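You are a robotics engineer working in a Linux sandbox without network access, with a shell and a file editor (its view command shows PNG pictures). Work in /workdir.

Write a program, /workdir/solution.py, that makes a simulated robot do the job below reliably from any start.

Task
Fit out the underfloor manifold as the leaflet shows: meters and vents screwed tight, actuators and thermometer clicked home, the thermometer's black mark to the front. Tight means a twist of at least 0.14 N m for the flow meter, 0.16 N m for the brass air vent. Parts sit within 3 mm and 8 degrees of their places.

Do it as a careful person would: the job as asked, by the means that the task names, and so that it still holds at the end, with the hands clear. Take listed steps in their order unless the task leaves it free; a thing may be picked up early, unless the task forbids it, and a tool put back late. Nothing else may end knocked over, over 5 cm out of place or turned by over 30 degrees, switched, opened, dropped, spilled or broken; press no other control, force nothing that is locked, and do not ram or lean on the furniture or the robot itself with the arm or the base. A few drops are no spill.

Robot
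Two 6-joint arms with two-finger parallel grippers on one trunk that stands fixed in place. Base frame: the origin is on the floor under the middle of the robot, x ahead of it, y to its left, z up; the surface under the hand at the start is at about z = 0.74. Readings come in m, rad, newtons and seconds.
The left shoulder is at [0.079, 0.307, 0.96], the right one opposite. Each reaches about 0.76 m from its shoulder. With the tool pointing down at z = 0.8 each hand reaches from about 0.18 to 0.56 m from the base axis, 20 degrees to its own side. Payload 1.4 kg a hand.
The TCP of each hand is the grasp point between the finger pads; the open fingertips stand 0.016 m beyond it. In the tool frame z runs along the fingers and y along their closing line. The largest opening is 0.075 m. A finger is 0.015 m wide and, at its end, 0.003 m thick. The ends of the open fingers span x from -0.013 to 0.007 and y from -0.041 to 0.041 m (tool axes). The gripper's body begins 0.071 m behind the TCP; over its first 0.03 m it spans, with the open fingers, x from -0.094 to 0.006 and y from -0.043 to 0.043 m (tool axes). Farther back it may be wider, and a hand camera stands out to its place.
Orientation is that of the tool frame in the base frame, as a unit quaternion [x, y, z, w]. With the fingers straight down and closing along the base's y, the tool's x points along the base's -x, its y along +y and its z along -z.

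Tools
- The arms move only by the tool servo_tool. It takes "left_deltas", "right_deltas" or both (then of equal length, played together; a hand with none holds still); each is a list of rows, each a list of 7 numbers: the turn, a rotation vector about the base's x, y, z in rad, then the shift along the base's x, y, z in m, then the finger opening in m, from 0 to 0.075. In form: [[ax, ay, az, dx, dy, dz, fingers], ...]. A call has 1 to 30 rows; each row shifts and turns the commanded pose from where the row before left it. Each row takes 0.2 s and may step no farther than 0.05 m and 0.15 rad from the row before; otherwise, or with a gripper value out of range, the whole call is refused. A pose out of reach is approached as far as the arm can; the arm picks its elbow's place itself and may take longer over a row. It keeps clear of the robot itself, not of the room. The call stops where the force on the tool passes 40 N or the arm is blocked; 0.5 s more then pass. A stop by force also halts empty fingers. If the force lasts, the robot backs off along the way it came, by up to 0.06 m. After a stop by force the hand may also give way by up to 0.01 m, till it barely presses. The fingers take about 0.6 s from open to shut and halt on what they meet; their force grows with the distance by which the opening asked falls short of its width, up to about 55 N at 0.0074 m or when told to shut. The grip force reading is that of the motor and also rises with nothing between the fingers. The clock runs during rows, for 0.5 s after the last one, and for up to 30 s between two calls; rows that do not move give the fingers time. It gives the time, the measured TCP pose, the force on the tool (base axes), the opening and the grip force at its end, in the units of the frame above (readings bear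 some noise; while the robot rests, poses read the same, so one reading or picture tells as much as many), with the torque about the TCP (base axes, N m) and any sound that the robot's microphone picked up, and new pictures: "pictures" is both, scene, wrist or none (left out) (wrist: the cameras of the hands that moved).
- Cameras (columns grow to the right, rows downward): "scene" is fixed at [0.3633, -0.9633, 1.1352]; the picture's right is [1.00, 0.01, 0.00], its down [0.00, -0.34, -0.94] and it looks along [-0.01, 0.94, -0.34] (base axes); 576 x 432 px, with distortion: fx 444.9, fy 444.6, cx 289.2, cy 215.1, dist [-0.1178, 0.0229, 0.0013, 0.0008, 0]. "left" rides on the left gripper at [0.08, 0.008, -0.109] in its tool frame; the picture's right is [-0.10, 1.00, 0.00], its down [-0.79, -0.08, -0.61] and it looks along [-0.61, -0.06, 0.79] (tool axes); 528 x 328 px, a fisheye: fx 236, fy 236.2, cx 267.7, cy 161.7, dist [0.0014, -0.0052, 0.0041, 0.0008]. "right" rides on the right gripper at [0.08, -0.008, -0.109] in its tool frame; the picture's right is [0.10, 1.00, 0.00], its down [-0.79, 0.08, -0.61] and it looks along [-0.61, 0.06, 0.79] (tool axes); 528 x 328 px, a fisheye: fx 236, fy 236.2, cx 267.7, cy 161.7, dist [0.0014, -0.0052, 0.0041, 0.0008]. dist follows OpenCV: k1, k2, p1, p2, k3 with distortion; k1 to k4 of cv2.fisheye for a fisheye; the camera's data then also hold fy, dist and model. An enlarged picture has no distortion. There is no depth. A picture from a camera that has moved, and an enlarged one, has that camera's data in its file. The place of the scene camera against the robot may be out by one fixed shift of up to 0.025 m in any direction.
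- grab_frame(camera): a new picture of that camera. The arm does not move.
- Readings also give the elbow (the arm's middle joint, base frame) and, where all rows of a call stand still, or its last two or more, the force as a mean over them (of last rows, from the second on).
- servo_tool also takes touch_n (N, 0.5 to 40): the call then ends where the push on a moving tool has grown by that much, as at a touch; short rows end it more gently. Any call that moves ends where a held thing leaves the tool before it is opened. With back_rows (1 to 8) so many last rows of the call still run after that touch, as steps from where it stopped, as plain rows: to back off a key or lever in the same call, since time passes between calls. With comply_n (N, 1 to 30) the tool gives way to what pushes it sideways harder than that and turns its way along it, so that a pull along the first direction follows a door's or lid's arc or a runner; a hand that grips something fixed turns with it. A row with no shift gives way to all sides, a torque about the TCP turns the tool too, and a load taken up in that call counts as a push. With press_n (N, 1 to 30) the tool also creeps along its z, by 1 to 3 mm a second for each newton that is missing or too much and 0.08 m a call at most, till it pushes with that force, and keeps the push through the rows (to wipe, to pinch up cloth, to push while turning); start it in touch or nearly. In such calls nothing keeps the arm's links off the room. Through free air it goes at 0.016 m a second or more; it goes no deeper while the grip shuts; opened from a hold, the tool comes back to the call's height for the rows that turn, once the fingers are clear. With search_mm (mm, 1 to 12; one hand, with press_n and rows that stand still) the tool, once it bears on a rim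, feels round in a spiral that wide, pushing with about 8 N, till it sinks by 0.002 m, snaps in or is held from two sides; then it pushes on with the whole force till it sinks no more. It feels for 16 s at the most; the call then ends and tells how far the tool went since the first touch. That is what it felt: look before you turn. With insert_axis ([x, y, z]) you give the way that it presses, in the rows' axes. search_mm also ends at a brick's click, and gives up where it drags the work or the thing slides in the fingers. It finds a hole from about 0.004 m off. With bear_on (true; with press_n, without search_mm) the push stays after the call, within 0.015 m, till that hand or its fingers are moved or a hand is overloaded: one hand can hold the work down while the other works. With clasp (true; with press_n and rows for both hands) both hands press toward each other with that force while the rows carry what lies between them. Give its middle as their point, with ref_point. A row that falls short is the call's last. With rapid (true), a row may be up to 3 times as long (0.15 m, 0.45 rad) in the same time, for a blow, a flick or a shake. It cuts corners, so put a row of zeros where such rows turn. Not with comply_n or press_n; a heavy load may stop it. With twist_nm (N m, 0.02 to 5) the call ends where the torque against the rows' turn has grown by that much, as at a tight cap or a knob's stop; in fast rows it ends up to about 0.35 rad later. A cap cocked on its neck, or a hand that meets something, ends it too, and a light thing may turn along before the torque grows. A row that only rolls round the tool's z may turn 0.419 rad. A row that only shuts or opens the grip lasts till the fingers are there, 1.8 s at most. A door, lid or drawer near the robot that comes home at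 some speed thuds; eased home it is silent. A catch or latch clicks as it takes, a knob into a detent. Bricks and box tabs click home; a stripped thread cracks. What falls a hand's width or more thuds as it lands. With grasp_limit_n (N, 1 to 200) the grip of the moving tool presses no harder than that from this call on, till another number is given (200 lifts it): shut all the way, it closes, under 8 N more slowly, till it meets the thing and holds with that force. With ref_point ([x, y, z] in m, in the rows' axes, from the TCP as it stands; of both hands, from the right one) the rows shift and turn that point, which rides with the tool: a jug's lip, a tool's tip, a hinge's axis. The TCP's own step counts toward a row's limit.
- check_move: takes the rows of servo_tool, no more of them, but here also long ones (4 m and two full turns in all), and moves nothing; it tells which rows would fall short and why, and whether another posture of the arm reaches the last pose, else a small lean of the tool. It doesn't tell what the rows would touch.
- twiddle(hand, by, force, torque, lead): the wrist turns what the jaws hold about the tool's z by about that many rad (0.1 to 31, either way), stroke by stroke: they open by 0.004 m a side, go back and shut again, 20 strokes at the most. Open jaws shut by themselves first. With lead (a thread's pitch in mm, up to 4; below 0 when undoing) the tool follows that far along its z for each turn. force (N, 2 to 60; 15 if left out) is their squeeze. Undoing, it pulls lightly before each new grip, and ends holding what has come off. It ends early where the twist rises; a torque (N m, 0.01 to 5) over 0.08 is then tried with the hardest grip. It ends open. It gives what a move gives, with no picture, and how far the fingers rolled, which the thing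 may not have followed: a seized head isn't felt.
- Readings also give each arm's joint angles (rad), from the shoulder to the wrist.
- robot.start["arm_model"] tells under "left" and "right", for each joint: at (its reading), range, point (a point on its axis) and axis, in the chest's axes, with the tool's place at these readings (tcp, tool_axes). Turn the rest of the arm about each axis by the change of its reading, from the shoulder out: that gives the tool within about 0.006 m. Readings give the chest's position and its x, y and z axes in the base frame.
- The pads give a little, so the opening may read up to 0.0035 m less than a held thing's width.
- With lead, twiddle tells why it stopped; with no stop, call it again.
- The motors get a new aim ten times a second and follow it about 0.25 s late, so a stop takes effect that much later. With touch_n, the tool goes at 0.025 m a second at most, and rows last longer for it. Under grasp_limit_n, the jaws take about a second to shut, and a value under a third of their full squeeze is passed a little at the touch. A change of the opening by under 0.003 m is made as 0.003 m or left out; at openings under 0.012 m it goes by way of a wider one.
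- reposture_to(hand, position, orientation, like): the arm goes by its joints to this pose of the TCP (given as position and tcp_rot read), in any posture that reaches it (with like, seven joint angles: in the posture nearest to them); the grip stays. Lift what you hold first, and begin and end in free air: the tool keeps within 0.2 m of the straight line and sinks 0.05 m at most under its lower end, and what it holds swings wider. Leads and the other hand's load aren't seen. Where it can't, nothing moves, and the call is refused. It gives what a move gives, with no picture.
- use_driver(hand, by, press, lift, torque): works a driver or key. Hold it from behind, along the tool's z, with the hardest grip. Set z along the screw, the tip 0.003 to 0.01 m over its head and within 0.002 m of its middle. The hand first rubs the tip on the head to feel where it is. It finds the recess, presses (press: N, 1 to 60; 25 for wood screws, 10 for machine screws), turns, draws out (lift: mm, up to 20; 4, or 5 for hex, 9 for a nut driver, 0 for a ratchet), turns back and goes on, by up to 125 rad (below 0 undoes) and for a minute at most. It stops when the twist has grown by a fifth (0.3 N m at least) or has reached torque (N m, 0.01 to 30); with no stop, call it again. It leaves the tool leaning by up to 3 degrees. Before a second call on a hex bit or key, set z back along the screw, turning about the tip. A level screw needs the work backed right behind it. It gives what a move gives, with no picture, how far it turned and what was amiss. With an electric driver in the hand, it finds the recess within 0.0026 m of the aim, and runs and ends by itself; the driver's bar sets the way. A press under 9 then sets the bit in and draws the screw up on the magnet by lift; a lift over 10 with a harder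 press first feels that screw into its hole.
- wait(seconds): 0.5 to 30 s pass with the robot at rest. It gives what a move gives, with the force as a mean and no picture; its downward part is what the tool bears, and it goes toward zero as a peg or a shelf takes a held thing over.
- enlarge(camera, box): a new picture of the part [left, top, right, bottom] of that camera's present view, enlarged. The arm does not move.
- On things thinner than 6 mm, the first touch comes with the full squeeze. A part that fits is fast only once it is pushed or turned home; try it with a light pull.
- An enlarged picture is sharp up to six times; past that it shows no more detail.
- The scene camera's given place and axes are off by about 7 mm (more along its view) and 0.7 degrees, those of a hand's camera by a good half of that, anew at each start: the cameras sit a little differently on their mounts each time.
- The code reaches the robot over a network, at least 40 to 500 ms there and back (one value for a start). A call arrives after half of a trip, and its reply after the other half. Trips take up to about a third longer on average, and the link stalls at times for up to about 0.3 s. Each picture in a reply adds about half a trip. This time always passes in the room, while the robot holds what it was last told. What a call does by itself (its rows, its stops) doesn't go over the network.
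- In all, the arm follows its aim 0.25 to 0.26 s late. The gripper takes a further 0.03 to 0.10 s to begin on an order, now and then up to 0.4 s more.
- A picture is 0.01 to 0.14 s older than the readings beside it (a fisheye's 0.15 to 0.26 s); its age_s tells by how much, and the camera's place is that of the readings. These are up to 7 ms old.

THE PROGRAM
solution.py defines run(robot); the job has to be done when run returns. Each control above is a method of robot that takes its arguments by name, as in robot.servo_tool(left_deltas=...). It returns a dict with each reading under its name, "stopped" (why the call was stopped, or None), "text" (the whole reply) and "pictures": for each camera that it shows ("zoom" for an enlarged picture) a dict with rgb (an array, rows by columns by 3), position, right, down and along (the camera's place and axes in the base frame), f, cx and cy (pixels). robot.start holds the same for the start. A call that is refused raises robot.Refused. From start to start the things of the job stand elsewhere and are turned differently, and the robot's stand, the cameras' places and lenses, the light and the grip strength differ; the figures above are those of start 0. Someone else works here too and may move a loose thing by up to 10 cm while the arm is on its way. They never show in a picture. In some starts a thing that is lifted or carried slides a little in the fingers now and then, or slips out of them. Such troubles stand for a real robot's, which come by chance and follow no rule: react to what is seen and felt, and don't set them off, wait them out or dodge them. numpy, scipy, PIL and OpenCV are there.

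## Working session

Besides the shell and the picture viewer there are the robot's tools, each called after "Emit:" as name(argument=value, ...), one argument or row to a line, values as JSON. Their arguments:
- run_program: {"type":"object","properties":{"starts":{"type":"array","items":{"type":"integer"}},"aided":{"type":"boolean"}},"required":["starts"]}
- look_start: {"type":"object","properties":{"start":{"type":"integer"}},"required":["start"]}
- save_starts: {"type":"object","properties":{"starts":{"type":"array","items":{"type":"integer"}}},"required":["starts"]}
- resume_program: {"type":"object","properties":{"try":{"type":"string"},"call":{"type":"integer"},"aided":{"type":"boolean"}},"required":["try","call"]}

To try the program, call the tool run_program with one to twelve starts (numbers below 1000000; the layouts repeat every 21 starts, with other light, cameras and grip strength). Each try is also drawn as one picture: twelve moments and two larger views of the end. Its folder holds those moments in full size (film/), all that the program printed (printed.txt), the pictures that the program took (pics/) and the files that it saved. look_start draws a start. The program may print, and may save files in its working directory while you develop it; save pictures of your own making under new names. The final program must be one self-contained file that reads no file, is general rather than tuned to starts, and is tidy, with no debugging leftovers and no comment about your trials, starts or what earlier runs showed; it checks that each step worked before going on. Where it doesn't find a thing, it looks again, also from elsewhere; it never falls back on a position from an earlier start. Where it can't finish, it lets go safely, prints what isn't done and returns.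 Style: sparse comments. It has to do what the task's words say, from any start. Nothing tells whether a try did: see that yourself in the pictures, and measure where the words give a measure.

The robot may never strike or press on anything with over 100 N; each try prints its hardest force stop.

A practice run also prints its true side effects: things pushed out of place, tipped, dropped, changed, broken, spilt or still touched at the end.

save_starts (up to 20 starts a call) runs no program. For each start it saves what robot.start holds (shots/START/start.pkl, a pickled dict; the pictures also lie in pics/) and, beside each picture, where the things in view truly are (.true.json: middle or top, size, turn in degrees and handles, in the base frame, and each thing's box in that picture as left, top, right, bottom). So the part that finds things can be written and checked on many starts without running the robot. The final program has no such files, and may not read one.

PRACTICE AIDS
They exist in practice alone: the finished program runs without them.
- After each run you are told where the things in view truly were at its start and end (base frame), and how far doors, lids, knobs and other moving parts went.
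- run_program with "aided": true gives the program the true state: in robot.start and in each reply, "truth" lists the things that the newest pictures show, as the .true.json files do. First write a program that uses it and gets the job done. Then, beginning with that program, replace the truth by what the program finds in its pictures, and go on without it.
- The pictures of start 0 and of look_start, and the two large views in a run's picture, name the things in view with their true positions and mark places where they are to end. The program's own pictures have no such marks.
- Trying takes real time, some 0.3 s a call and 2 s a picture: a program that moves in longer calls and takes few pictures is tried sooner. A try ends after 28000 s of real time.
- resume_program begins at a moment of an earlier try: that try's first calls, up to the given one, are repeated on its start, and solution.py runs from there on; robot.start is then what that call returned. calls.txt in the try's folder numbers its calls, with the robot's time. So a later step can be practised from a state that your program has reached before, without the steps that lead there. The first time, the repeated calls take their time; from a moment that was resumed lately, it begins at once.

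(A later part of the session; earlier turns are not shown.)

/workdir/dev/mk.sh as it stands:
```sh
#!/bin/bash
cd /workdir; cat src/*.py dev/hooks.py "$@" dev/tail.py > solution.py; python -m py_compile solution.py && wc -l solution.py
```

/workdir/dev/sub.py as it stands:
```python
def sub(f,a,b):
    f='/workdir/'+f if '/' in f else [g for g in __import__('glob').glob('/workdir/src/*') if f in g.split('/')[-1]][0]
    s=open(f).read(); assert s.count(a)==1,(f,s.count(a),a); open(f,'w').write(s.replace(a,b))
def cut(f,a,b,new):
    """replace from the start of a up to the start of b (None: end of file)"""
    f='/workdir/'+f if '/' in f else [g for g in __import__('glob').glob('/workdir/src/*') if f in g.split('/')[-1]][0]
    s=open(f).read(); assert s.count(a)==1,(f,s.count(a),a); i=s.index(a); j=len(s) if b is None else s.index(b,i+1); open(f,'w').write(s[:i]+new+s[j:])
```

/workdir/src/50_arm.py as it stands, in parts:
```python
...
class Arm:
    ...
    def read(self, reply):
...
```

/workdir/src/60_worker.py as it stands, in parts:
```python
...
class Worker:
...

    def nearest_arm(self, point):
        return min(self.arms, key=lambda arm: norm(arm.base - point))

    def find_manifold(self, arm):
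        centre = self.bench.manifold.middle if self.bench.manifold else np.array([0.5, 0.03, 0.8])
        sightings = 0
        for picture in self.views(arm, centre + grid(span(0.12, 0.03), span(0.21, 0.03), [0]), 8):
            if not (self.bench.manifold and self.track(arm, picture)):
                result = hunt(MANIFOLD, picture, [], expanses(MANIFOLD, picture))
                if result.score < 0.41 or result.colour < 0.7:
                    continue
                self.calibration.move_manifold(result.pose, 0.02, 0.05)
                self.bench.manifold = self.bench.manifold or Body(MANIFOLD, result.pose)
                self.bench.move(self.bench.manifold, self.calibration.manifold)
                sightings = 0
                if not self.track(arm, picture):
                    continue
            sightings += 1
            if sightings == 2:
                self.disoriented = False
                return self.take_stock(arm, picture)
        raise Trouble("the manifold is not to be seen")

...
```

```bash
cd /workdir && cat src/20_shapes.py src/40_calibration.py
```

```text
# ---------------------------------------------------------------- shapes (measures in mm)

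class Shape:
    """Solids for hiding and collision, edges for fitting, and coloured surface points.

    tilts are the angles of its axis at which it can rest, holds and makeshifts the heights at which it can be gripped.
    """

    def __init__(self, name, tint=None, tilts=(0,), holds=(), makeshifts=()):
        self.name, self.tint, self.tilts = name, tint, np.array(tilts) * DEG
        self.holds, self.makeshifts = np.array(holds) * MM, np.array(makeshifts) * MM
        self.cylinders, self.boxes, self.barrels = np.zeros((0, 5)), np.zeros((0, 6)), np.zeros((0, 4))
        self.edges, self.skin, self.tints = np.zeros((0, 7)), np.zeros((0, 3)), np.zeros(0, str)
        self.middle, self.size = np.zeros(3), 0

    def ring(self, r, z, x=0, y=0, stripe=False, count=None):
        count = count or max(24, int(3 * r))
        a = np.arange(count) * 2 * np.pi / count
        out, along = np.c_[np.cos(a), np.sin(a), 0 * a], np.c_[-np.sin(a), np.cos(a), 0 * a]
        self.edges = np.r_[self.edges, np.c_[(r * out + (x, y, z)) * MM, along * r * a[1] * MM, 0 * a + stripe]]

    def outline(self, corners, step=8, closed=True):
        corners = np.array(corners, float)
        for a, b in zip(corners, np.roll(corners, -1, 0)[:None if closed else -1]):
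            n = max(2, int(norm(b - a) / step))
            points = a + np.outer((np.arange(n) + 0.5) / n, b - a)
            self.edges = np.r_[self.edges, np.c_[points * MM, np.tile((b - a) / n * MM, (n, 1)), np.zeros(n)]]

    def rectangle(self, x0, x1, y0, y1, z, step=8):
        self.outline([(x0, y0, z), (x1, y0, z), (x1, y1, z), (x0, y1, z)], step)

    def paint(self, tint, points):
        self.skin, self.tints = np.r_[self.skin, np.array(points) * MM], np.r_[self.tints, [tint] * len(points)]

    def paint_round(self, tint, r, z, x=0, y=0, count=12):
        a = np.arange(count) * 2 * np.pi / count
        self.paint(tint, np.c_[x + r * np.cos(a), y + r * np.sin(a), z + 0 * a])

    def cylinder(self, r, z0, z1, x=0, y=0, sides=0):
        self.cylinders = np.r_[self.cylinders, [np.array([x, y, z0, z1, r]) * MM]]
        for z in np.linspace(z0 + 1.2, z1 - 1.2, sides):
            self.barrels = np.r_[self.barrels, [np.array([x, y, z, r]) * MM]]

    def box(self, x0, x1, y0, y1, z0, z1):
        self.boxes = np.r_[self.boxes, [np.array([x0, y0, z0, x1, y1, z1]) * MM]]

    def laden(self, load):
        """A copy that takes in other shapes at their offsets."""
        s = copy.copy(self)
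        for other, (x, y, z) in load:
            s.cylinders = np.r_[s.cylinders, other.cylinders + (x, y, z, z, 0)]
            s.barrels = np.r_[s.barrels, other.barrels + (x, y, z, 0)]
            s.edges = np.r_[s.edges, other.edges + (x, y, z, 0, 0, 0, 0)]
            s.skin, s.tints = np.r_[s.skin, other.skin[::3] + (x, y, z)], np.r_[s.tints, other.tints[::3]]
        return s.finish()

    def finish(self):
        c = self.cylinders
        self.low = np.r_[self.boxes[:, :3], np.c_[c[:, :2] - c[:, 4:], c[:, 2]]].min(0)
        self.high = np.r_[self.boxes[:, 3:], np.c_[c[:, :2] + c[:, 4:], c[:, 3]]].max(0)
        self.middle, self.size = (self.low + self.high) / 2, norm(self.high - self.low) / 2
        self.radius, self.height = self.high[0], self.high[2]
        return self

    def resting(self, tilt, yaw):
        """Its pose on a floor at z = 0, its middle over the origin."""
        R, c = about(Z, yaw) @ about(Y, tilt), self.cylinders
        lowest = (c[:, 2:4] * np.cos(tilt) - c[:, 4:] * np.sin(tilt)).min() if tilt else 0
        return pose((*-(R @ self.middle)[:2], -lowest), R)

    def edges_from(self, eye):
        """Rows of point, tangent step and stripe flag, with the outlines of round sides as seen from eye."""
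        b, rows = self.barrels, [self.edges]
        to_eye = eye[:2] - b[:, :2]
        for side in (1, -1):
            a = heading(to_eye) + side * np.arccos(np.minimum(1, b[:, 3] / norm(to_eye)))
            points = b[:, :3] + b[:, 3:] * np.c_[np.cos(a), np.sin(a), 0 * a]
            rows.append(np.c_[points, np.tile([0, 0, 2 * MM, 0], (len(b), 1))])
        return np.vstack(rows)

    def hides(self, points, eye, grow):
        o, d = points[:, None], (eye - points)[:, None] + 1e-12
        a, b = (self.boxes[:, :3] - grow - o) / d, (self.boxes[:, 3:] + grow - o) / d
        hidden = (np.maximum(np.minimum(a, b).max(2), 0) < np.minimum(np.maximum(a, b).min(2), 1)).any(1)
        c = self.cylinders
        off = o[..., :2] - c[:, :2]
        square, mixed = (d[..., :2] ** 2).sum(2), (off * d[..., :2]).sum(2)
        root = np.sqrt(np.maximum(mixed ** 2 - square * ((off ** 2).sum(2) - (c[:, 4] + grow) ** 2), 0))
        a, b = (c[:, 2] - grow - o[..., 2]) / d[..., 2], (c[:, 3] + grow - o[..., 2]) / d[..., 2]
        enter = np.maximum(np.maximum((-mixed - root) / square, np.minimum(a, b)), 0)
        leave = np.minimum(np.minimum((-mixed + root) / square, np.maximum(a, b)), 1)
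        return hidden | (enter < leave).any(1)

    def distance(self, points):
        best = np.full(len(points), np.inf)
        for b in self.boxes:
            over = np.maximum(b[:3] - points, points - b[3:])
            best = np.minimum(best, norm(np.maximum(over, 0)) + np.minimum(over.max(1), 0))
        for x, y, z0, z1, r in self.cylinders:
            out, over = np.hypot(points[:, 0] - x, points[:, 1] - y) - r, np.maximum(z0 - points[:, 2], points[:, 2] - z1)
            best = np.minimum(best, np.hypot(np.maximum(out, 0), np.maximum(over, 0)) + np.minimum(np.maximum(out, over), 0))
        return best


LOOPS = (-82.5, -27.5, 27.5, 82.5)


def manifold_shape():
    s = Shape("manifold", "brown")

    def port(x, y, foot, top, r, bore):
        for radius, z in ((r - 0.2, top), (bore, top), (r - 0.35, foot + 0.5)):
            s.ring(radius, z, x, y, count=24)
        s.cylinder(r - 0.35, foot, top, x, y, sides=3)
        s.paint_round("brass", r - 2, top, x, y, 3)

    for x in LOOPS:
        port(x, 48, 100, 110, 12, 6.5)
        s.ring(10.4, 103.2, x, -48, count=24)
        s.cylinder(10.35, 84.5, 103.2, x, -48, sides=5)
        s.cylinder(16, 75, 84.5, x, -48)
        s.cylinder(1.5, 103, 106.5, x, -48)
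        s.paint_round("brass", 6, 104, x, -48, 4)
        s.paint("white", [(x - 27.5, 48, 100), (x + 29, -48, 75)])
    port(-138, 48, 100, 120, 8, 3.4)
    s.box(-210, 210, -95, 95, 0, 17.9)
    s.rectangle(-210, 210, -95, 95, 18)
    s.rectangle(-85.2, 85.2, -89.9, -75.8, 18)
    s.paint("white", [(x, -83, 18) for x in (-80, 20, 80)] + [(x, -48, 75) for x in (-150, -130, -110)])
    s.paint("brown", grid((-190, -160, 150, 170, 195), (-82, 0, 82), [18]))
    for x in (-115, 115):
        s.rectangle(x - 12, x + 12, -88, 88, 20.6)
    for y, top, tint in ((48, 100, "red"), (-48, 75, "blue")):
        port(146.1, y, top, top + 10, 14, 8.1)
        s.box(-203, 178, y - 17, y + 17, top - 34, top)
        s.box(-188, -178, y - 23, y + 23, top, top + 20)
        s.paint(tint, [(-182.5, y + dy, top + 20) for dy in (-12, 0, 12)])
        for x in (-115, 115):
            s.box(x - 11, x + 11, y - 19, y + 19, 20, top - 30)
        for x in LOOPS:
            s.cylinder(10, top - 52, top - 30, x, y)
    return s.finish()


def rack_shape():
    s = Shape("rack", "pine")
    s.box(-85, 85, -105, 105, 0, 20)
    s.rectangle(-85, 85, -105, 105, 20)
    s.paint("pine", grid((-72, -28, 30, 74), (-94, -45, 28, 94), [20]))
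    return s.finish()


def meter_shape():
    s = Shape("flow meter", "brass", (0, 95), (20,), (13, 38, 50, 59))
    s.cylinder(6, 0, 8, sides=2)
    s.cylinder(11.73, 8, 23, sides=6)
    s.cylinder(7, 23, 62, sides=14)
    s.cylinder(4.2, 62, 66)
    for r, z in ((11.73, 8), (11.73, 23), (10.73, 24), (7, 24), (4.5, 66)):
        s.ring(r, z)
    for k in range(5):
        s.ring(7.18, 32.35 + 7 * k, stripe=True)
    s.paint_round("brass", 12, 15)
    s.paint_round("brass", 9.5, 24)
    s.paint_round("white", 7.2, 43)
    s.paint_round("white", 7.2, 58)
    return s.finish()


def vent_shape():
    s = Shape("air vent", "brass", (0, 90), (39,), (23, 31, 45, 58))
    s.cylinder(7.5, 0, 8, sides=2)
    s.cylinder(10.5, 8, 18)
    s.cylinder(14.94, 18, 47.5, sides=12)
    s.cylinder(13, 47, 50.7)
    s.cylinder(5, 51, 59, sides=4)
    s.cylinder(4, 59, 60)
    for r, z in ((6, 0), (14.94, 18), (13.42, 50.95), (5, 50.95), (5, 59), (4.2, 60)):
        s.ring(r, z)
    for z in (22, 32, 42):
        s.paint_round("brass", 15, z)
    s.paint_round("grey", 2, 60, count=4)
    return s.finish()


def thermometer_shape():
    s = Shape("thermometer", "pale", (180, 50, 90), (29, 23))
    s.cylinder(3, 0, 20, sides=6)
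    s.cylinder(19.94, 20, 32.1, sides=5)
    s.cylinder(18.5, 32, 33)
    for r, z in ((3, 0), (19.94, 20), (19.94, 32.1), (18.88, 33)):
        s.ring(r, z)
    s.rectangle(-5, 5, -12.78, -8.5, 33.25, step=1)
    for r in (13.57, 16.6):
        s.outline([(r * np.cos(a), r * np.sin(a), 33.25) for a in np.linspace(-25, 205, 24) * DEG], closed=False)
    s.paint_round("pale", 6, 33)
    s.paint_round("pale", 13, 20, count=18)
    s.paint("red", [(15 * np.cos(a), 15 * np.sin(a), 33) for a in np.array([-10, 30, 70]) * DEG])
    s.paint("blue", [(-15 * np.cos(a), 15 * np.sin(a), 33) for a in np.array([-10, 30, 70]) * DEG])
    return s.finish()


def sleeve_shape(name, tint, r, bore, height):
    s = Shape(name, tint, (0, 90), (10.5, 13))
    s.cylinder(r, 0, height, sides=6)
    for z in (0.1, height - 0.1):
        s.ring(r, z)
        s.ring(bore, z)
    for radius, z in (((r + bore) / 2, 0), (r, height / 2), ((r + bore) / 2, height)):
        s.paint_round(tint, radius, z)
    return s.finish()


def actuator_shape():
    s = Shape("actuator", "white", (0, 93, 180), (22, 30), (8, 37))
    s.cylinder(20, 0, 40, sides=14)
    s.cylinder(17.5, 40, 44)
    s.cylinder(11, 44, 50)
    s.cylinder(10, 50, 51)
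    for r, z in ((19.95, 0), (12.2, 0), (18, 44), (11, 46), (10.05, 51)):
        s.ring(r, z)
    s.ring(20.2, 12.5, stripe=True)
    for r, z in ((16, 0), (20, 5), (20, 22), (20, 35), (15, 45)):
        s.paint_round("white", r, z)
    s.paint_round("blue", 6, 51)
    s.paint_round("blue", 11, 48.5)
    return s.finish()


def block_shape(*sides):
    s = Shape("block")
    s.box(*sides)
    return s.finish()


MANIFOLD, RACK = manifold_shape(), rack_shape()
STAND, BARS = block_shape(-100, 175, -440, 440, 790, 860), block_shape(-205, 180, -65, 65, 0, 110)
METER, VENT, THERMOMETER, ACTUATOR = meter_shape(), vent_shape(), thermometer_shape(), actuator_shape()
COLLAR = sleeve_shape("locking collar", "red", 13.15, 8.4, 18)
RING = sleeve_shape("adapter ring", "grey", 17.46, 11.1, 15)
RACK_HOLES = list(zip([METER] * 4 + [VENT] * 2 + [THERMOMETER], MM * np.array(
    [(-55, -75, 14), (-55, -15, 14), (0, -75, 14), (0, -15, 14), (58, -70, 14), (58, 0, 14), (-20, 65, 4)])))
NEEDED = {COLLAR: 4, ACTUATOR: 4, RING: 4, VENT: 2, METER: 4, THERMOMETER: 1}

# Sections of a finger along the tool's z: its back edge and its thickness.
FINGER = np.array([(16, -7, 3.2), (9, -14, 4.5), (2, -21, 5.8), (-6, -30, 7.3), (-14, -38, 10), (-23, -48, 14),
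                   (-33, -61, 20), (-44, -100, 31), (-58, -100, 33)])


def sheet(a, b, c, d, step):
    """Points over the four-cornered patch between the lines ab and cd."""
    a, b, c, d = np.array([a, b, c, d], float)
    rows = int(max(norm(c - a), norm(d - b)) / step) + 2
    return np.vstack([np.linspace(p, q, int(norm(q - p) / step) + 2)
                      for p, q in zip(np.linspace(a, c, rows), np.linspace(b, d, rows))])


def finger_cloud():
    sections = [[(6, 0, z), (6, thick, z), ((6 + back) / 2, thick, z), (back, thick if z < -20 else thick / 2, z), (back, 0, z)]
                for z, back, thick in FINGER]
    return np.unique(np.vstack([sheet(p[i - 1], p[i], q[i - 1], q[i], 7 if p[0][2] > -10 else 11).round(1)
                                for p, q in zip(sections, sections[1:]) for i in range(5)]), axis=0) * MM


def palm_cloud():
    angles = np.arange(12) * np.pi / 6
    motors = [(-44 + 33 * np.cos(a), 33 * np.sin(a), z) for a in angles for z in range(-100, -280, -22)]
    return np.vstack([grid(np.linspace(-94, 6, 9), span(48, 12), [-60]), grid((-94, -44, 6), span(48, 16), (-75, -90)),
                      motors, grid(range(0, 80, 10), (-10, 10), [-120]), grid((72, 90, 108), (-20, 0, 20), (-104, -140))]) * MM


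FINGER_CLOUD, PALM_CLOUD = finger_cloud(), palm_cloud()
PINCH, TIP = np.array([(-1, 0, 9), (0, 0, 16)]) * MM


def hand_cloud(gap):
    finger = FINGER_CLOUD + (0, gap / 2, 0)
    return np.vstack([finger, finger * (1, -1, 1), PALM_CLOUD])


# A finger's outline as its camera sees it: outer edge, tip and inner edge.
FINGER_OUTLINE = ([(2.8, 18.2, -34.6), (2.8, 7.8, -9.3), (2.8, 3.6, 14.5)], [(4.4, 0.4, 16), (4.4, 1.8, 16)],
                  [(-10.3, -0.27, 15), (-21.4, 0.05, 4.9), (-45.7, 2.2, -17.9)])


def fingertip_shape(gap):
    s = Shape("fingertips")
    for side, edge in itertools.product((1, -1), FINGER_OUTLINE):
        s.outline(np.add(edge, (0, gap / MM / 2, 0)) * (1, side, 1), step=0.3 if len(edge) == 2 else 1, closed=False)
    return s


class Body:
    def __init__(self, shape, where):
        self.shape, self.pose = shape, where
        self.holder, self.offset, self.mishaps = None, None, 0

    def attach(self, holder):
        self.holder, self.offset = holder, inv(holder.pose) @ self.pose

    @property
    def middle(self):
        return carry(self.pose, self.shape.middle)

    @property
    def upright(self):
        return self.pose[2, 2] > 0.9

    @property
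    def keyed(self):
        return self.shape is THERMOMETER and self.upright

    def covers(self, points, margin=0):
        return (np.abs(carry(inv(self.pose), points)[..., :2]) < self.shape.high[:2] + margin).all(-1)

    def bounds(self, margin):
        half = np.abs(self.pose[:3, :3]) @ (self.shape.high - self.shape.middle) + margin
        return self.middle - half, self.middle + half

    def hides(self, points, eye, grow):
        to_middle, rays = self.middle - eye, unit(points - eye)
        near = norm(np.cross(rays, to_middle)) < self.shape.size + 3 * MM
        hidden, local = np.zeros(len(points), bool), inv(self.pose)
        if near.any():
            hidden[near] = self.shape.hides(carry(local, points[near]), carry(local, eye), grow)
        return hidden

    def distance(self, points, within):
        """Distance of points from the body; beyond `within` it is only a lower bound."""
        local = carry(inv(self.pose), points)
        result = np.maximum(self.shape.low - local, local - self.shape.high).max(-1)
        near = result < within
        result[near] = self.shape.distance(local[near])
        return result


# ---------------------------------------------------------------- self-calibration

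class Calibration:
    """Kalman filter over the errors of both arms and their cameras, and the manifold's place on the table."""

    OFFSET, SAG, BASE, MOUNT, PLAY, DRIFT = (slice(*s) for s in ((0, 6), (6, 9), (9, 15), (15, 21), (21, 27), (27, 30)))
    SIGMA = np.r_[0.014, 0.012, 0.012, 0.05, 0.04, 0.045, 0.0005, 0.001, 0.002, 0.003, 0.004, 0.001, [1.5 * MM] * 3,
                  [0.005] * 3, [4 * MM] * 3, 0.0015, 0.002, 0.003, 0.003, 0.002, 0.002, [0.5 * MM] * 3]
    START = {"left": 0, "right": 30}
    HOME_SHIFT = jacobian(np.array([0, 0.0864, 1.8147, 1.2405, 0, 0]))[3:]

    def __init__(self):
        self.state = np.zeros(63)
        self.covariance = np.diag(np.r_[self.SIGMA, self.SIGMA, 0.05, 0.05, 0.2] ** 2)
        for hand in self.START:
            self.of(hand)[self.SAG] = 0.001, 0.0012, 0.004
            self.of(hand)[self.BASE][1], self.of(hand)[self.OFFSET][1] = -0.011, -0.004

    def of(self, hand):
        return self.state[self.START[hand]:][:30]

    @property
    def manifold(self):
        x, y, yaw = self.state[60:]
        return pose((x, y, TABLE), about(Z, yaw))

    def move_manifold(self, where, shift, turn):
        self.state[60:] = where[0, 3], where[1, 3], heading(where[:3, 0])
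        self.covariance[60:, 60:] += np.diag([shift, shift, turn]) ** 2

    def forget_play(self, hand, change):
        keep = np.ones(63)
        keep[self.START[hand]:][21:30] = np.exp(-np.r_[np.abs(change) / 0.2, [norm(change) / 0.6] * 3])
        fresh = np.r_[self.SIGMA, self.SIGMA, 0, 0, 0] ** 2 * (1 - keep ** 2)
        self.covariance = self.covariance * np.outer(keep, keep) + np.diag(fresh)

    @staticmethod
    def gravity(q):
        """The torque of the arm's own weight on its three pitch joints."""
        upper, fore, wrist = np.moveaxis(np.cumsum(q[..., 1:4], -1), -1, 0)
        third = np.sin(wrist) * (1.09 + 0.55 * np.cos(q[..., 4]))
        second = third + 4.95 * np.sin(fore - ELBOW_BEND)
        return np.stack([second + 8.4 * np.sin(upper), second, third], -1)

    def offset_errors(self, offsets, q):
        """The joints' offsets, trimmed as far as may be so that they do not shift the tool in the home posture."""
        trim = np.linalg.inv(jacobian(q) + 1e-9 * np.eye(6))[..., 3:] @ self.HOME_SHIFT @ offsets
        return offsets - trim / np.maximum(1, np.abs(trim).max(-1, keepdims=True) / 0.155)

    def joint_errors(self, arm, q):
        s = self.of(arm.name)
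        errors = self.offset_errors(s[self.OFFSET], q) + s[self.PLAY] + arm.lash
        errors[..., 1:4] += s[self.SAG] * self.gravity(q)
        return errors

    def base_error(self, arm):
        s = self.of(arm.name)
        return shifted(swung(np.eye(4), s[self.BASE][:3], arm.base), s[self.BASE][3:] + s[self.DRIFT])

    def error(self, arm):
        """Takes the tool's pose as it is read to its true pose."""
        true = self.base_error(arm) @ forward(arm.base, arm.q + self.joint_errors(arm, arm.q))[0]
        return true @ inv(forward(arm.base, arm.q)[0])

    def joints(self, arm, targets):
        """The joint readings at which the tool is truly at the targets, and the metres left to the arm's limits."""
        true, spare = inverse(arm.base, inv(self.base_error(arm)) @ targets)
        q = true - self.of(arm.name)[self.OFFSET]
        for _ in range(3):
            q = true - self.joint_errors(arm, q.clip(JOINT_LOW, JOINT_HIGH))
        return q, np.minimum(spare, 0.1 * np.minimum(q - JOINT_LOW, JOINT_HIGH - q).min(-1))

    def mount(self, arm):
        return nudged(arm.mount, self.of(arm.name)[self.MOUNT])

    def sensitivity(self, arm, point):
        """The twist, at a point, by which all that the hand's camera sees appears off, for each unknown."""
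        _, points, axes = forward(arm.base, arm.q + self.joint_errors(arm, arm.q))
        offsets = self.of(arm.name)[self.OFFSET]
        slopes = np.array([self.offset_errors(offsets + d, arm.q) - self.offset_errors(offsets - d, arm.q) for d in 0.005 * np.eye(6)]) / 0.01

        def turns(axes, centres):
            return np.c_[axes, np.cross(axes, point - centres)]

        def shifts(axes):
            return np.c_[0 * axes, axes]

        joints, own = turns(axes, points), arm.tool[:3, :3].T
        A = np.zeros((6, 63))
        A[:, self.START[arm.name]:][:, :30] = -np.vstack([
            slopes @ joints, joints[1:4] * self.gravity(arm.q)[:, None], turns(np.eye(3), arm.base), shifts(np.eye(3)),
            turns(own, arm.camera[:3, 3]), shifts(own), joints, shifts(np.eye(3))]).T
        return A

    def manifold_sensitivity(self, arm):
        A = self.sensitivity(arm, self.manifold[:3, 3])
        A[[3, 4, 2], [60, 61, 62]] = 1
        return A

    def finger_sensitivity(self, arm):
        used = np.zeros(63)
        used[self.START[arm.name]:][self.MOUNT] = 1
        return self.sensitivity(arm, arm.tool[:3, 3]) * used

    def finger_doubt(self, arm):
        return norm(self.spread(self.finger_sensitivity(arm))[3:]).mean()

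    def spread(self, A, freedom=RIGID, factor=1):
        values, vectors = np.linalg.eigh(factor ** 2 * A @ self.covariance @ A.T + freedom @ freedom.T)
        return vectors * np.sqrt(np.maximum(values, 0))

    def learn(self, arm, result, expected, sensitivity, freedom=RIGID):
        """Takes in a fit of something whose pose should be expected(), but for its freedom. Returns the mended fit."""
        in_camera, before, P = inv(arm.camera) @ result.pose, self.state.copy(), self.covariance
        for _ in range(4):
            A = sensitivity(arm)
            off = twist_between(expected(), arm.camera @ in_camera) + A @ (self.state - before)
            gain = P @ A.T @ np.linalg.inv(np.eye(6) + result.information @ (A @ P @ A.T + freedom @ freedom.T))
            self.state = before + gain @ (result.information @ off + result.pull)
            arm.locate()
        P = P - gain @ result.information @ A @ P
        self.covariance = (P + P.T) / 2
        return arm.camera @ in_camera
```

```bash
cd /workdir && python - <<'E'
exec(open('dev/sub.py').read())
cut('60_','    def nearest_arm','    def find_manifold','')
E
grep -n nearest_arm dev/trace.py dev/hooks.py dev/dry.py dev/off.py dev/e7.py; dev/dd.sh 15 16 17 18; cp -r src src_v3; dev/mk.sh dev/trace.py; df -h /workdir | tail -1; du -sh runs; cat dev/chk.sh dev/w.sh
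```

```text
15 done 19 sim 1844 calls 1269 cpu 62 {'put_down': 5, 'TROUBLE': 0, 'LIMIT': 0}
16 done 19 sim 1916 calls 1341 cpu 78 {'put_down': 8, 'TROUBLE': 0, 'LIMIT': 0}
18 done 19 sim 1770 calls 1211 cpu 66 {'put_down': 4, 'TROUBLE': 0, 'LIMIT': 0}
17 done 19 sim 1942 calls 1345 cpu 85 {'put_down': 7, 'TROUBLE': 0, 'LIMIT': 0}
2365 solution.py
/dev/vda        252G  6.0G   76G   8% /
4.6G	runs
#!/bin/bash
# chk.sh RUN : sounds and final twists of each try
cd /workdir; for d in runs/$1_start*; do echo -n "${d##*start}: $(grep -o "heard:[^']*" $d/dev.txt | sort | uniq -c | tr -s ' \n' ' ' | sed 's/heard: //g')| "; grep -E "\* (tighten|DONE (flow|air))" $d/dev.txt | awk '/tighten/{t=$4} /DONE/{printf "%.2f ",t}'; echo; done
#!/bin/bash
cd /workdir; dev/v.sh $1 $2 "${3:-\* (DROP|TRUTH|FAILED|TROUBLE)|real time|Error}" ${4:-110} | awk '{k=$0; sub(/^\[[0-9]+\] /,"",k); if(k==p){n++}else{if(n)print "   x" n+1; n=0; print}; p=k}' | grep -v "slipped out" | sed 's/ \* / /'
```

Emit:
run_program(
  starts=[36,37,38,39,40,41,55,56],
)

```text
start 36: the program ran to its end; ended at 1888 s after 1514 calls; force stops 0; side effects: none; picture: runs/022_start36/film.png
truly, at the start (base frame, m): underfloor manifold middle [0.515, 0.02, 0.8], turned -89.0 degrees; red locking collar middle [0.324, 0.137, 0.749], turned -119.0 degrees; red locking collar middle [0.318, -0.13, 0.749], turned 162.0 degrees; red locking collar middle [0.287, 0.016, 0.749], turned 170.0 degrees; red locking collar middle [0.354, -0.302, 0.749], turned 7.0 degrees; grey adapter ring middle [0.378, -0.452, 0.747], turned -88.0 degrees; grey adapter ring middle [0.355, -0.199, 0.747], turned -47.0 degrees; grey adapter ring middle [0.558, -0.457, 0.747], turned 149.0 degrees; grey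 adapter ring middle [0.304, -0.38, 0.747], turned 105.0 degrees; flow meter middle [0.372, 0.41, 0.787], turned -83.0 degrees; flow meter middle [0.432, 0.417, 0.787], turned -83.0 degrees; flow meter middle [0.379, 0.355, 0.787], turned -83.0 degrees; flow meter middle [0.439, 0.363, 0.787], turned -83.0 degrees; brass air vent middle [0.392, 0.298, 0.784], turned -83.0 degrees; brass air vent middle [0.461, 0.307, 0.784], turned -83.0 degrees; dial thermometer middle [0.516, 0.393, 0.761], turned -83.0 degrees
truly, at the end (base frame, m): underfloor manifold middle [0.441, 0.033, 0.8], turned -86.0 degrees; red locking collar middle [0.485, 0.118, 0.875], turned -114.0 degrees; red locking collar middle [0.494, -0.046, 0.875], turned 165.0 degrees; red locking collar middle [0.488, 0.063, 0.875], turned -156.0 degrees; red locking collar middle [0.491, 0.008, 0.875], turned 41.0 degrees; grey adapter ring middle [0.395, 0.002, 0.83], turned -11.0 degrees; grey adapter ring middle [0.398, -0.052, 0.83], turned 15.0 degrees; grey adapter ring middle [0.392, 0.057, 0.83], turned -147.0 degrees; grey adapter ring middle [0.388, 0.113, 0.83], turned -147.0 degrees; flow meter middle [0.488, 0.063, 0.875], turned -131.0 degrees; flow meter middle [0.484, 0.118, 0.875], turned -131.0 degrees; flow meter middle [0.494, -0.046, 0.875], turned -146.0 degrees; flow meter middle [0.491, 0.009, 0.875], turned -131.0 degrees; brass air vent middle [0.498, -0.11, 0.872], turned -123.0 degrees; brass air vent middle [0.402, -0.116, 0.847], turned -131.0 degrees; dial thermometer middle [0.481, 0.174, 0.859], turned -86.0 degrees
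The manifold is fitted out.

start 37: the program ran to its end; ended at 2630 s after 1475 calls; force stops 0; side effects: none; picture: runs/022_start37/film.png
truly, at the start (base frame, m): underfloor manifold middle [0.505, 0.123, 0.8], turned -90.0 degrees; red locking collar middle [0.648, 0.038, 0.749], turned -67.0 degrees; red locking collar middle [0.379, -0.188, 0.749], turned 124.0 degrees; red locking collar middle [0.299, -0.044, 0.749], turned 96.0 degrees; grey adapter ring middle [0.333, 0.228, 0.747], turned -49.0 degrees; grey adapter ring middle [0.628, -0.25, 0.747], turned 12.0 degrees; grey adapter ring middle [0.335, -0.32, 0.747], turned 19.0 degrees; grey adapter ring middle [0.359, -0.122, 0.747], turned 140.0 degrees; flow meter middle [0.321, 0.512, 0.787], turned -77.0 degrees; flow meter middle [0.379, 0.525, 0.787], turned -77.0 degrees; flow meter middle [0.333, 0.458, 0.787], turned -77.0 degrees; flow meter middle [0.391, 0.472, 0.787], turned -77.0 degrees; brass air vent middle [0.35, 0.403, 0.784], turned -77.0 degrees; brass air vent middle [0.418, 0.418, 0.784], turned -77.0 degrees; dial thermometer middle [0.465, 0.509, 0.761], turned -77.0 degrees; white actuator middle [0.511, -0.224, 0.765], turned -94.0 degrees
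truly, at the end (base frame, m): underfloor manifold middle [0.438, 0.07, 0.8], turned -88.0 degrees; red locking collar middle [0.486, 0.043, 0.875], turned 27.0 degrees; red locking collar middle [0.483, 0.154, 0.875], turned -48.0 degrees; red locking collar middle [0.488, -0.011, 0.875], turned 140.0 degrees; red locking collar middle [0.486, 0.099, 0.875], turned 144.0 degrees; grey adapter ring middle [0.386, 0.151, 0.83], turned -47.0 degrees; grey adapter ring middle [0.392, -0.015, 0.83], turned 57.0 degrees; grey adapter ring middle [0.39, 0.04, 0.83], turned 96.0 degrees; grey adapter ring middle [0.388, 0.095, 0.83], turned 113.0 degrees; flow meter middle [0.485, 0.099, 0.875], turned -147.0 degrees; flow meter middle [0.483, 0.154, 0.875], turned -132.0 degrees; flow meter middle [0.489, -0.011, 0.875], turned -148.0 degrees; flow meter middle [0.487, 0.044, 0.875], turned -147.0 degrees; brass air vent middle [0.491, -0.075, 0.872], turned -94.0 degrees; brass air vent middle [0.395, -0.078, 0.847], turned -145.0 degrees; dial thermometer middle [0.481, 0.209, 0.859], turned -88.0 degrees
The manifold is fitted out.

start 38: the program ran to its end; ended at 2083 s after 1496 calls; force stops 0; side effects: none; picture: runs/022_start38/film.png
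truly, at the start (base frame, m): underfloor manifold middle [0.502, 0.016, 0.8], turned -89.0 degrees; red locking collar middle [0.675, 0.073, 0.749], turned -3.0 degrees; red locking collar middle [0.336, 0.086, 0.749], turned 155.0 degrees; red locking collar middle [0.296, 0.202, 0.749], turned -176.0 degrees; red locking collar middle [0.324, -0.197, 0.749], turned -142.0 degrees; grey adapter ring middle [0.323, -0.078, 0.747], turned -55.0 degrees; grey adapter ring middle [0.353, -0.309, 0.747], turned -18.0 degrees; grey adapter ring middle [0.29, -0.282, 0.747], turned 146.0 degrees; grey adapter ring middle [0.353, -0.394, 0.747], turned -40.0 degrees; flow meter middle [0.354, 0.391, 0.787], turned -73.0 degrees; flow meter middle [0.412, 0.409, 0.787], turned -73.0 degrees; flow meter middle [0.371, 0.338, 0.787], turned -73.0 degrees; flow meter middle [0.428, 0.356, 0.787], turned -73.0 degrees; brass air vent middle [0.393, 0.284, 0.784], turned -73.0 degrees; brass air vent middle [0.46, 0.305, 0.784], turned -73.0 degrees; dial thermometer middle [0.498, 0.399, 0.761], turned -73.0 degrees
truly, at the end (base frame, m): underfloor manifold middle [0.433, -0.007, 0.8], turned -90.0 degrees; red locking collar middle [0.481, 0.076, 0.875], turned 10.0 degrees; red locking collar middle [0.48, -0.034, 0.875], turned 109.0 degrees; red locking collar middle [0.481, 0.021, 0.875], turned 168.0 degrees; red locking collar middle [0.481, -0.089, 0.875], turned -127.0 degrees; grey adapter ring middle [0.384, 0.076, 0.83], turned -41.0 degrees; grey adapter ring middle [0.385, 0.02, 0.83], turned 27.0 degrees; grey adapter ring middle [0.385, -0.035, 0.83], turned 131.0 degrees; grey adapter ring middle [0.384, -0.09, 0.83], turned 49.0 degrees; flow meter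 middle [0.481, 0.021, 0.875], turned -139.0 degrees; flow meter middle [0.481, 0.076, 0.875], turned -120.0 degrees; flow meter middle [0.481, -0.089, 0.875], turned -135.0 degrees; flow meter middle [0.481, -0.034, 0.875], turned -120.0 degrees; brass air vent middle [0.481, -0.153, 0.872], turned -92.0 degrees; brass air vent middle [0.385, -0.153, 0.847], turned -134.0 degrees; dial thermometer middle [0.481, 0.131, 0.859], turned -90.0 degrees
The manifold is fitted out.

start 39: the program ran to its end; ended at 1819 s after 1422 calls; force stops 0; side effects: none; picture: runs/022_start39/film.png
truly, at the start (base frame, m): underfloor manifold middle [0.417, 0.025, 0.8], turned -87.0 degrees; red locking collar middle [0.275, 0.329, 0.749], turned 1.0 degrees; red locking collar middle [0.608, 0.078, 0.749], turned -140.0 degrees; red locking collar middle [0.247, 0.053, 0.749], turned 49.0 degrees; red locking collar middle [0.266, 0.124, 0.749], turned -98.0 degrees; grey adapter ring middle [0.564, -0.395, 0.747], turned 42.0 degrees; grey adapter ring middle [0.718, -0.191, 0.747], turned -68.0 degrees; grey adapter ring middle [0.249, -0.193, 0.747], turned -119.0 degrees; grey adapter ring middle [0.643, -0.181, 0.747], turned -166.0 degrees; flow meter middle [0.344, 0.449, 0.787], turned -70.0 degrees; flow meter middle [0.401, 0.47, 0.787], turned -70.0 degrees; flow meter middle [0.363, 0.398, 0.787], turned -70.0 degrees; flow meter middle [0.42, 0.418, 0.787], turned -70.0 degrees; brass air vent middle [0.388, 0.345, 0.784], turned -70.0 degrees; brass air vent middle [0.454, 0.369, 0.784], turned -70.0 degrees; dial thermometer middle [0.488, 0.464, 0.761], turned -70.0 degrees
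truly, at the end (base frame, m): underfloor manifold middle [0.418, 0.025, 0.8], turned -87.0 degrees; red locking collar middle [0.464, 0.055, 0.875], turned -86.0 degrees; red locking collar middle [0.461, 0.11, 0.875], turned -104.0 degrees; red locking collar middle [0.471, -0.055, 0.875], turned 7.0 degrees; red locking collar middle [0.468, 0.001, 0.875], turned -127.0 degrees; grey adapter ring middle [0.368, 0.049, 0.83], turned 89.0 degrees; grey adapter ring middle [0.374, -0.06, 0.83], turned -31.0 degrees; grey adapter ring middle [0.364, 0.105, 0.83], turned -72.0 degrees; grey adapter ring middle [0.371, -0.005, 0.83], turned -119.0 degrees; flow meter middle [0.464, 0.056, 0.875], turned -118.0 degrees; flow meter middle [0.461, 0.111, 0.875], turned -120.0 degrees; flow meter middle [0.471, -0.054, 0.875], turned -126.0 degrees; flow meter middle [0.468, 0.001, 0.875], turned -130.0 degrees; brass air vent middle [0.475, -0.117, 0.872], turned -133.0 degrees; brass air vent middle [0.379, -0.123, 0.847], turned -133.0 degrees; dial thermometer middle [0.458, 0.166, 0.859], turned -87.0 degrees
Setback: the adapter ring sits awkwardly in the fingers.
The manifold is fitted out.

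start 40: the program ran to its end; ended at 2176 s after 1594 calls; force stops 0; side effects: none; picture: runs/022_start40/film.png
truly, at the start (base frame, m): underfloor manifold middle [0.49, 0.131, 0.8], turned -87.0 degrees; red locking collar middle [0.336, 0.113, 0.749], turned 138.0 degrees; red locking collar middle [0.659, 0.186, 0.749], turned 116.0 degrees; red locking collar middle [0.305, 0.328, 0.749], turned 180.0 degrees; red locking collar middle [0.307, 0.015, 0.749], turned -30.0 degrees; grey adapter ring middle [0.387, -0.319, 0.747], turned -48.0 degrees; grey adapter ring middle [0.666, -0.122, 0.747], turned 67.0 degrees; grey adapter ring middle [0.572, -0.322, 0.747], turned -39.0 degrees; grey adapter ring middle [0.336, -0.124, 0.747], turned -41.0 degrees; flow meter middle [0.493, 0.609, 0.787], turned -121.0 degrees; flow meter middle [0.544, 0.578, 0.787], turned -121.0 degrees; flow meter middle [0.464, 0.562, 0.787], turned -121.0 degrees; flow meter middle [0.515, 0.531, 0.787], turned -121.0 degrees; brass air vent middle [0.438, 0.51, 0.784], turned -121.0 degrees; brass air vent middle [0.498, 0.474, 0.784], turned -121.0 degrees; dial thermometer middle [0.594, 0.506, 0.761], turned -121.0 degrees
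truly, at the end (base frame, m): underfloor manifold middle [0.434, 0.063, 0.8], turned -88.0 degrees; red locking collar middle [0.483, 0.037, 0.875], turned 96.0 degrees; red locking collar middle [0.48, 0.146, 0.875], turned 147.0 degrees; red locking collar middle [0.482, 0.092, 0.875], turned 107.0 degrees; red locking collar middle [0.485, -0.018, 0.875], turned -43.0 degrees; grey adapter ring middle [0.388, 0.034, 0.83], turned 4.0 degrees; grey adapter ring middle [0.388, -0.021, 0.83], turned 112.0 degrees; grey adapter ring middle [0.386, 0.089, 0.83], turned 10.0 degrees; grey adapter ring middle [0.384, 0.144, 0.83], turned -10.0 degrees; flow meter middle [0.482, 0.092, 0.875], turned 137.0 degrees; flow meter middle [0.485, -0.018, 0.875], turned 164.0 degrees; flow meter middle [0.48, 0.147, 0.875], turned 168.0 degrees; flow meter middle [0.483, 0.037, 0.875], turned 155.0 degrees; brass air vent middle [0.391, -0.084, 0.847], turned 166.0 degrees; brass air vent middle [0.487, -0.082, 0.872], turned 153.0 degrees; dial thermometer middle [0.479, 0.202, 0.859], turned -88.0 degrees
Setback: the adapter ring has moved.
The manifold is fitted out.

start 41: the program ran to its end; ended at 2370 s after 1412 calls; force stops 0; side effects: none; picture: runs/022_start41/film.png
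truly, at the start (base frame, m): underfloor manifold middle [0.469, 0.093, 0.8], turned -87.0 degrees; red locking collar middle [0.331, 0.186, 0.749], turned -163.0 degrees; red locking collar middle [0.61, 0.027, 0.749], turned 32.0 degrees; red locking collar middle [0.326, -0.094, 0.749], turned 31.0 degrees; red locking collar middle [0.301, 0.125, 0.749], turned 4.0 degrees; grey adapter ring middle [0.253, 0.071, 0.747], turned 102.0 degrees; grey adapter ring middle [0.388, -0.388, 0.747], turned -136.0 degrees; grey adapter ring middle [0.253, -0.221, 0.747], turned 33.0 degrees; grey adapter ring middle [0.551, -0.206, 0.747], turned 102.0 degrees; flow meter middle [0.389, 0.471, 0.787], turned -67.0 degrees; flow meter middle [0.444, 0.495, 0.787], turned -67.0 degrees; flow meter middle [0.411, 0.421, 0.787], turned -67.0 degrees; flow meter middle [0.466, 0.445, 0.787], turned -67.0 degrees; brass air vent middle [0.438, 0.369, 0.784], turned -67.0 degrees; brass air vent middle [0.503, 0.397, 0.784], turned -67.0 degrees; dial thermometer middle [0.531, 0.495, 0.761], turned -67.0 degrees
truly, at the end (base frame, m): underfloor manifold middle [0.432, 0.06, 0.8], turned -87.0 degrees; red locking collar middle [0.476, 0.144, 0.875], turned -100.0 degrees; red locking collar middle [0.48, 0.035, 0.875], turned 38.0 degrees; red locking collar middle [0.478, 0.09, 0.875], turned 70.0 degrees; red locking collar middle [0.483, -0.02, 0.875], turned -69.0 degrees; grey adapter ring middle [0.379, 0.141, 0.83], turned 135.0 degrees; grey adapter ring middle [0.387, -0.024, 0.83], turned -74.0 degrees; grey adapter ring middle [0.384, 0.03, 0.83], turned 47.0 degrees; grey adapter ring middle [0.382, 0.085, 0.83], turned 135.0 degrees; flow meter middle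 [0.478, 0.09, 0.875], turned -117.0 degrees; flow meter middle [0.476, 0.145, 0.875], turned -116.0 degrees; flow meter middle [0.483, -0.02, 0.875], turned -119.0 degrees; flow meter middle [0.481, 0.035, 0.875], turned -127.0 degrees; brass air vent middle [0.486, -0.084, 0.872], turned -137.0 degrees; brass air vent middle [0.39, -0.088, 0.847], turned -135.0 degrees; dial thermometer middle [0.473, 0.2, 0.859], turned -87.0 degrees
Setback: the adapter ring slipped out of the fingers.
The manifold is fitted out.

start 55: the program ran to its end; ended at 2141 s after 1449 calls; force stops 0; side effects: none; picture: runs/022_start55/film.png
truly, at the start (base frame, m): underfloor manifold middle [0.517, 0.009, 0.8], turned -93.0 degrees; red locking collar middle [0.302, 0.227, 0.749], turned 78.0 degrees; red locking collar middle [0.655, -0.101, 0.749], turned 103.0 degrees; red locking collar middle [0.303, -0.082, 0.749], turned -73.0 degrees; red locking collar middle [0.363, -0.13, 0.749], turned 15.0 degrees; grey adapter ring middle [0.31, -0.277, 0.747], turned 152.0 degrees; grey adapter ring middle [0.334, -0.337, 0.747], turned 15.0 degrees; grey adapter ring middle [0.372, -0.004, 0.747], turned -124.0 degrees; grey adapter ring middle [0.421, -0.449, 0.747], turned 71.0 degrees; flow meter middle [0.419, 0.394, 0.787], turned -84.0 degrees; flow meter middle [0.479, 0.4, 0.787], turned -84.0 degrees; flow meter middle [0.425, 0.339, 0.787], turned -84.0 degrees; flow meter middle [0.485, 0.345, 0.787], turned -84.0 degrees; brass air vent middle [0.436, 0.282, 0.784], turned -84.0 degrees; brass air vent middle [0.506, 0.289, 0.784], turned -84.0 degrees; dial thermometer middle [0.562, 0.373, 0.761], turned -84.0 degrees
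truly, at the end (base frame, m): underfloor manifold middle [0.442, 0.015, 0.8], turned -89.0 degrees; red locking collar middle [0.488, 0.098, 0.875], turned -11.0 degrees; red locking collar middle [0.491, -0.067, 0.875], turned 89.0 degrees; red locking collar middle [0.489, 0.043, 0.875], turned -28.0 degrees; red locking collar middle [0.49, -0.012, 0.875], turned -42.0 degrees; grey adapter ring middle [0.393, 0.041, 0.83], turned -162.0 degrees; grey adapter ring middle [0.394, -0.014, 0.83], turned 90.0 degrees; grey adapter ring middle [0.391, 0.097, 0.83], turned -80.0 degrees; grey adapter ring middle [0.395, -0.069, 0.83], turned 147.0 degrees; flow meter middle [0.489, 0.043, 0.875], turned -104.0 degrees; flow meter middle [0.488, 0.098, 0.875], turned -120.0 degrees; flow meter middle [0.491, -0.067, 0.875], turned -158.0 degrees; flow meter middle [0.49, -0.012, 0.875], turned -134.0 degrees; brass air vent middle [0.493, -0.13, 0.872], turned -105.0 degrees; brass air vent middle [0.397, -0.132, 0.847], turned -137.0 degrees; dial thermometer middle [0.487, 0.154, 0.859], turned -89.0 degrees
Setback: the actuator has moved.
Setback: the actuator slipped out of the fingers.
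The manifold is fitted out.

start 56: the program ran to its end; ended at 2643 s after 1827 calls; force stops 0; side effects: none; picture: runs/022_start56/film.png
truly, at the start (base frame, m): underfloor manifold middle [0.532, 0.117, 0.8], turned -89.0 degrees; red locking collar middle [0.336, 0.155, 0.749], turned 111.0 degrees; red locking collar middle [0.332, -0.032, 0.749], turned 75.0 degrees; red locking collar middle [0.392, 0.082, 0.749], turned -43.0 degrees; red locking collar middle [0.402, -0.042, 0.749], turned 178.0 degrees; grey adapter ring middle [0.736, -0.25, 0.747], turned -40.0 degrees; grey adapter ring middle [0.391, -0.233, 0.747], turned -67.0 degrees; grey adapter ring middle [0.474, -0.369, 0.747], turned -156.0 degrees; flow meter middle [0.345, 0.486, 0.787], turned -85.0 degrees; flow meter middle [0.405, 0.491, 0.787], turned -85.0 degrees; flow meter middle [0.35, 0.431, 0.787], turned -85.0 degrees; flow meter middle [0.409, 0.436, 0.787], turned -85.0 degrees; brass air vent middle [0.359, 0.374, 0.784], turned -85.0 degrees; brass air vent middle [0.429, 0.379, 0.784], turned -85.0 degrees; dial thermometer middle [0.487, 0.463, 0.761], turned -85.0 degrees; white actuator middle [0.468, -0.189, 0.765], turned -110.0 degrees
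truly, at the end (base frame, m): underfloor manifold middle [0.431, 0.061, 0.8], turned -87.0 degrees; red locking collar middle [0.477, 0.092, 0.875], turned 128.0 degrees; red locking collar middle [0.484, -0.019, 0.875], turned 66.0 degrees; red locking collar middle [0.482, 0.037, 0.875], turned -86.0 degrees; red locking collar middle [0.474, 0.147, 0.875], turned -119.0 degrees; grey adapter ring middle [0.388, -0.023, 0.83], turned -18.0 degrees; grey adapter ring middle [0.386, 0.031, 0.83], turned 76.0 degrees; grey adapter ring middle [0.378, 0.14, 0.83], turned -33.0 degrees; grey adapter ring middle [0.381, 0.085, 0.83], turned -95.0 degrees; flow meter middle [0.478, 0.091, 0.875], turned -147.0 degrees; flow meter middle [0.474, 0.146, 0.875], turned -139.0 degrees; flow meter middle [0.484, -0.018, 0.875], turned -146.0 degrees; flow meter middle [0.481, 0.037, 0.875], turned -144.0 degrees; brass air vent middle [0.488, -0.082, 0.872], turned -133.0 degrees; brass air vent middle [0.392, -0.087, 0.847], turned -147.0 degrees; dial thermometer middle [0.471, 0.202, 0.859], turned -87.0 degrees
Setback: there is no way to get at the adapter ring.
Setback: there is no way to get at the adapter ring.
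Setback: there is no way to get at the adapter ring.
Setback: the adapter ring does not go in.
The manifold is fitted out.
```

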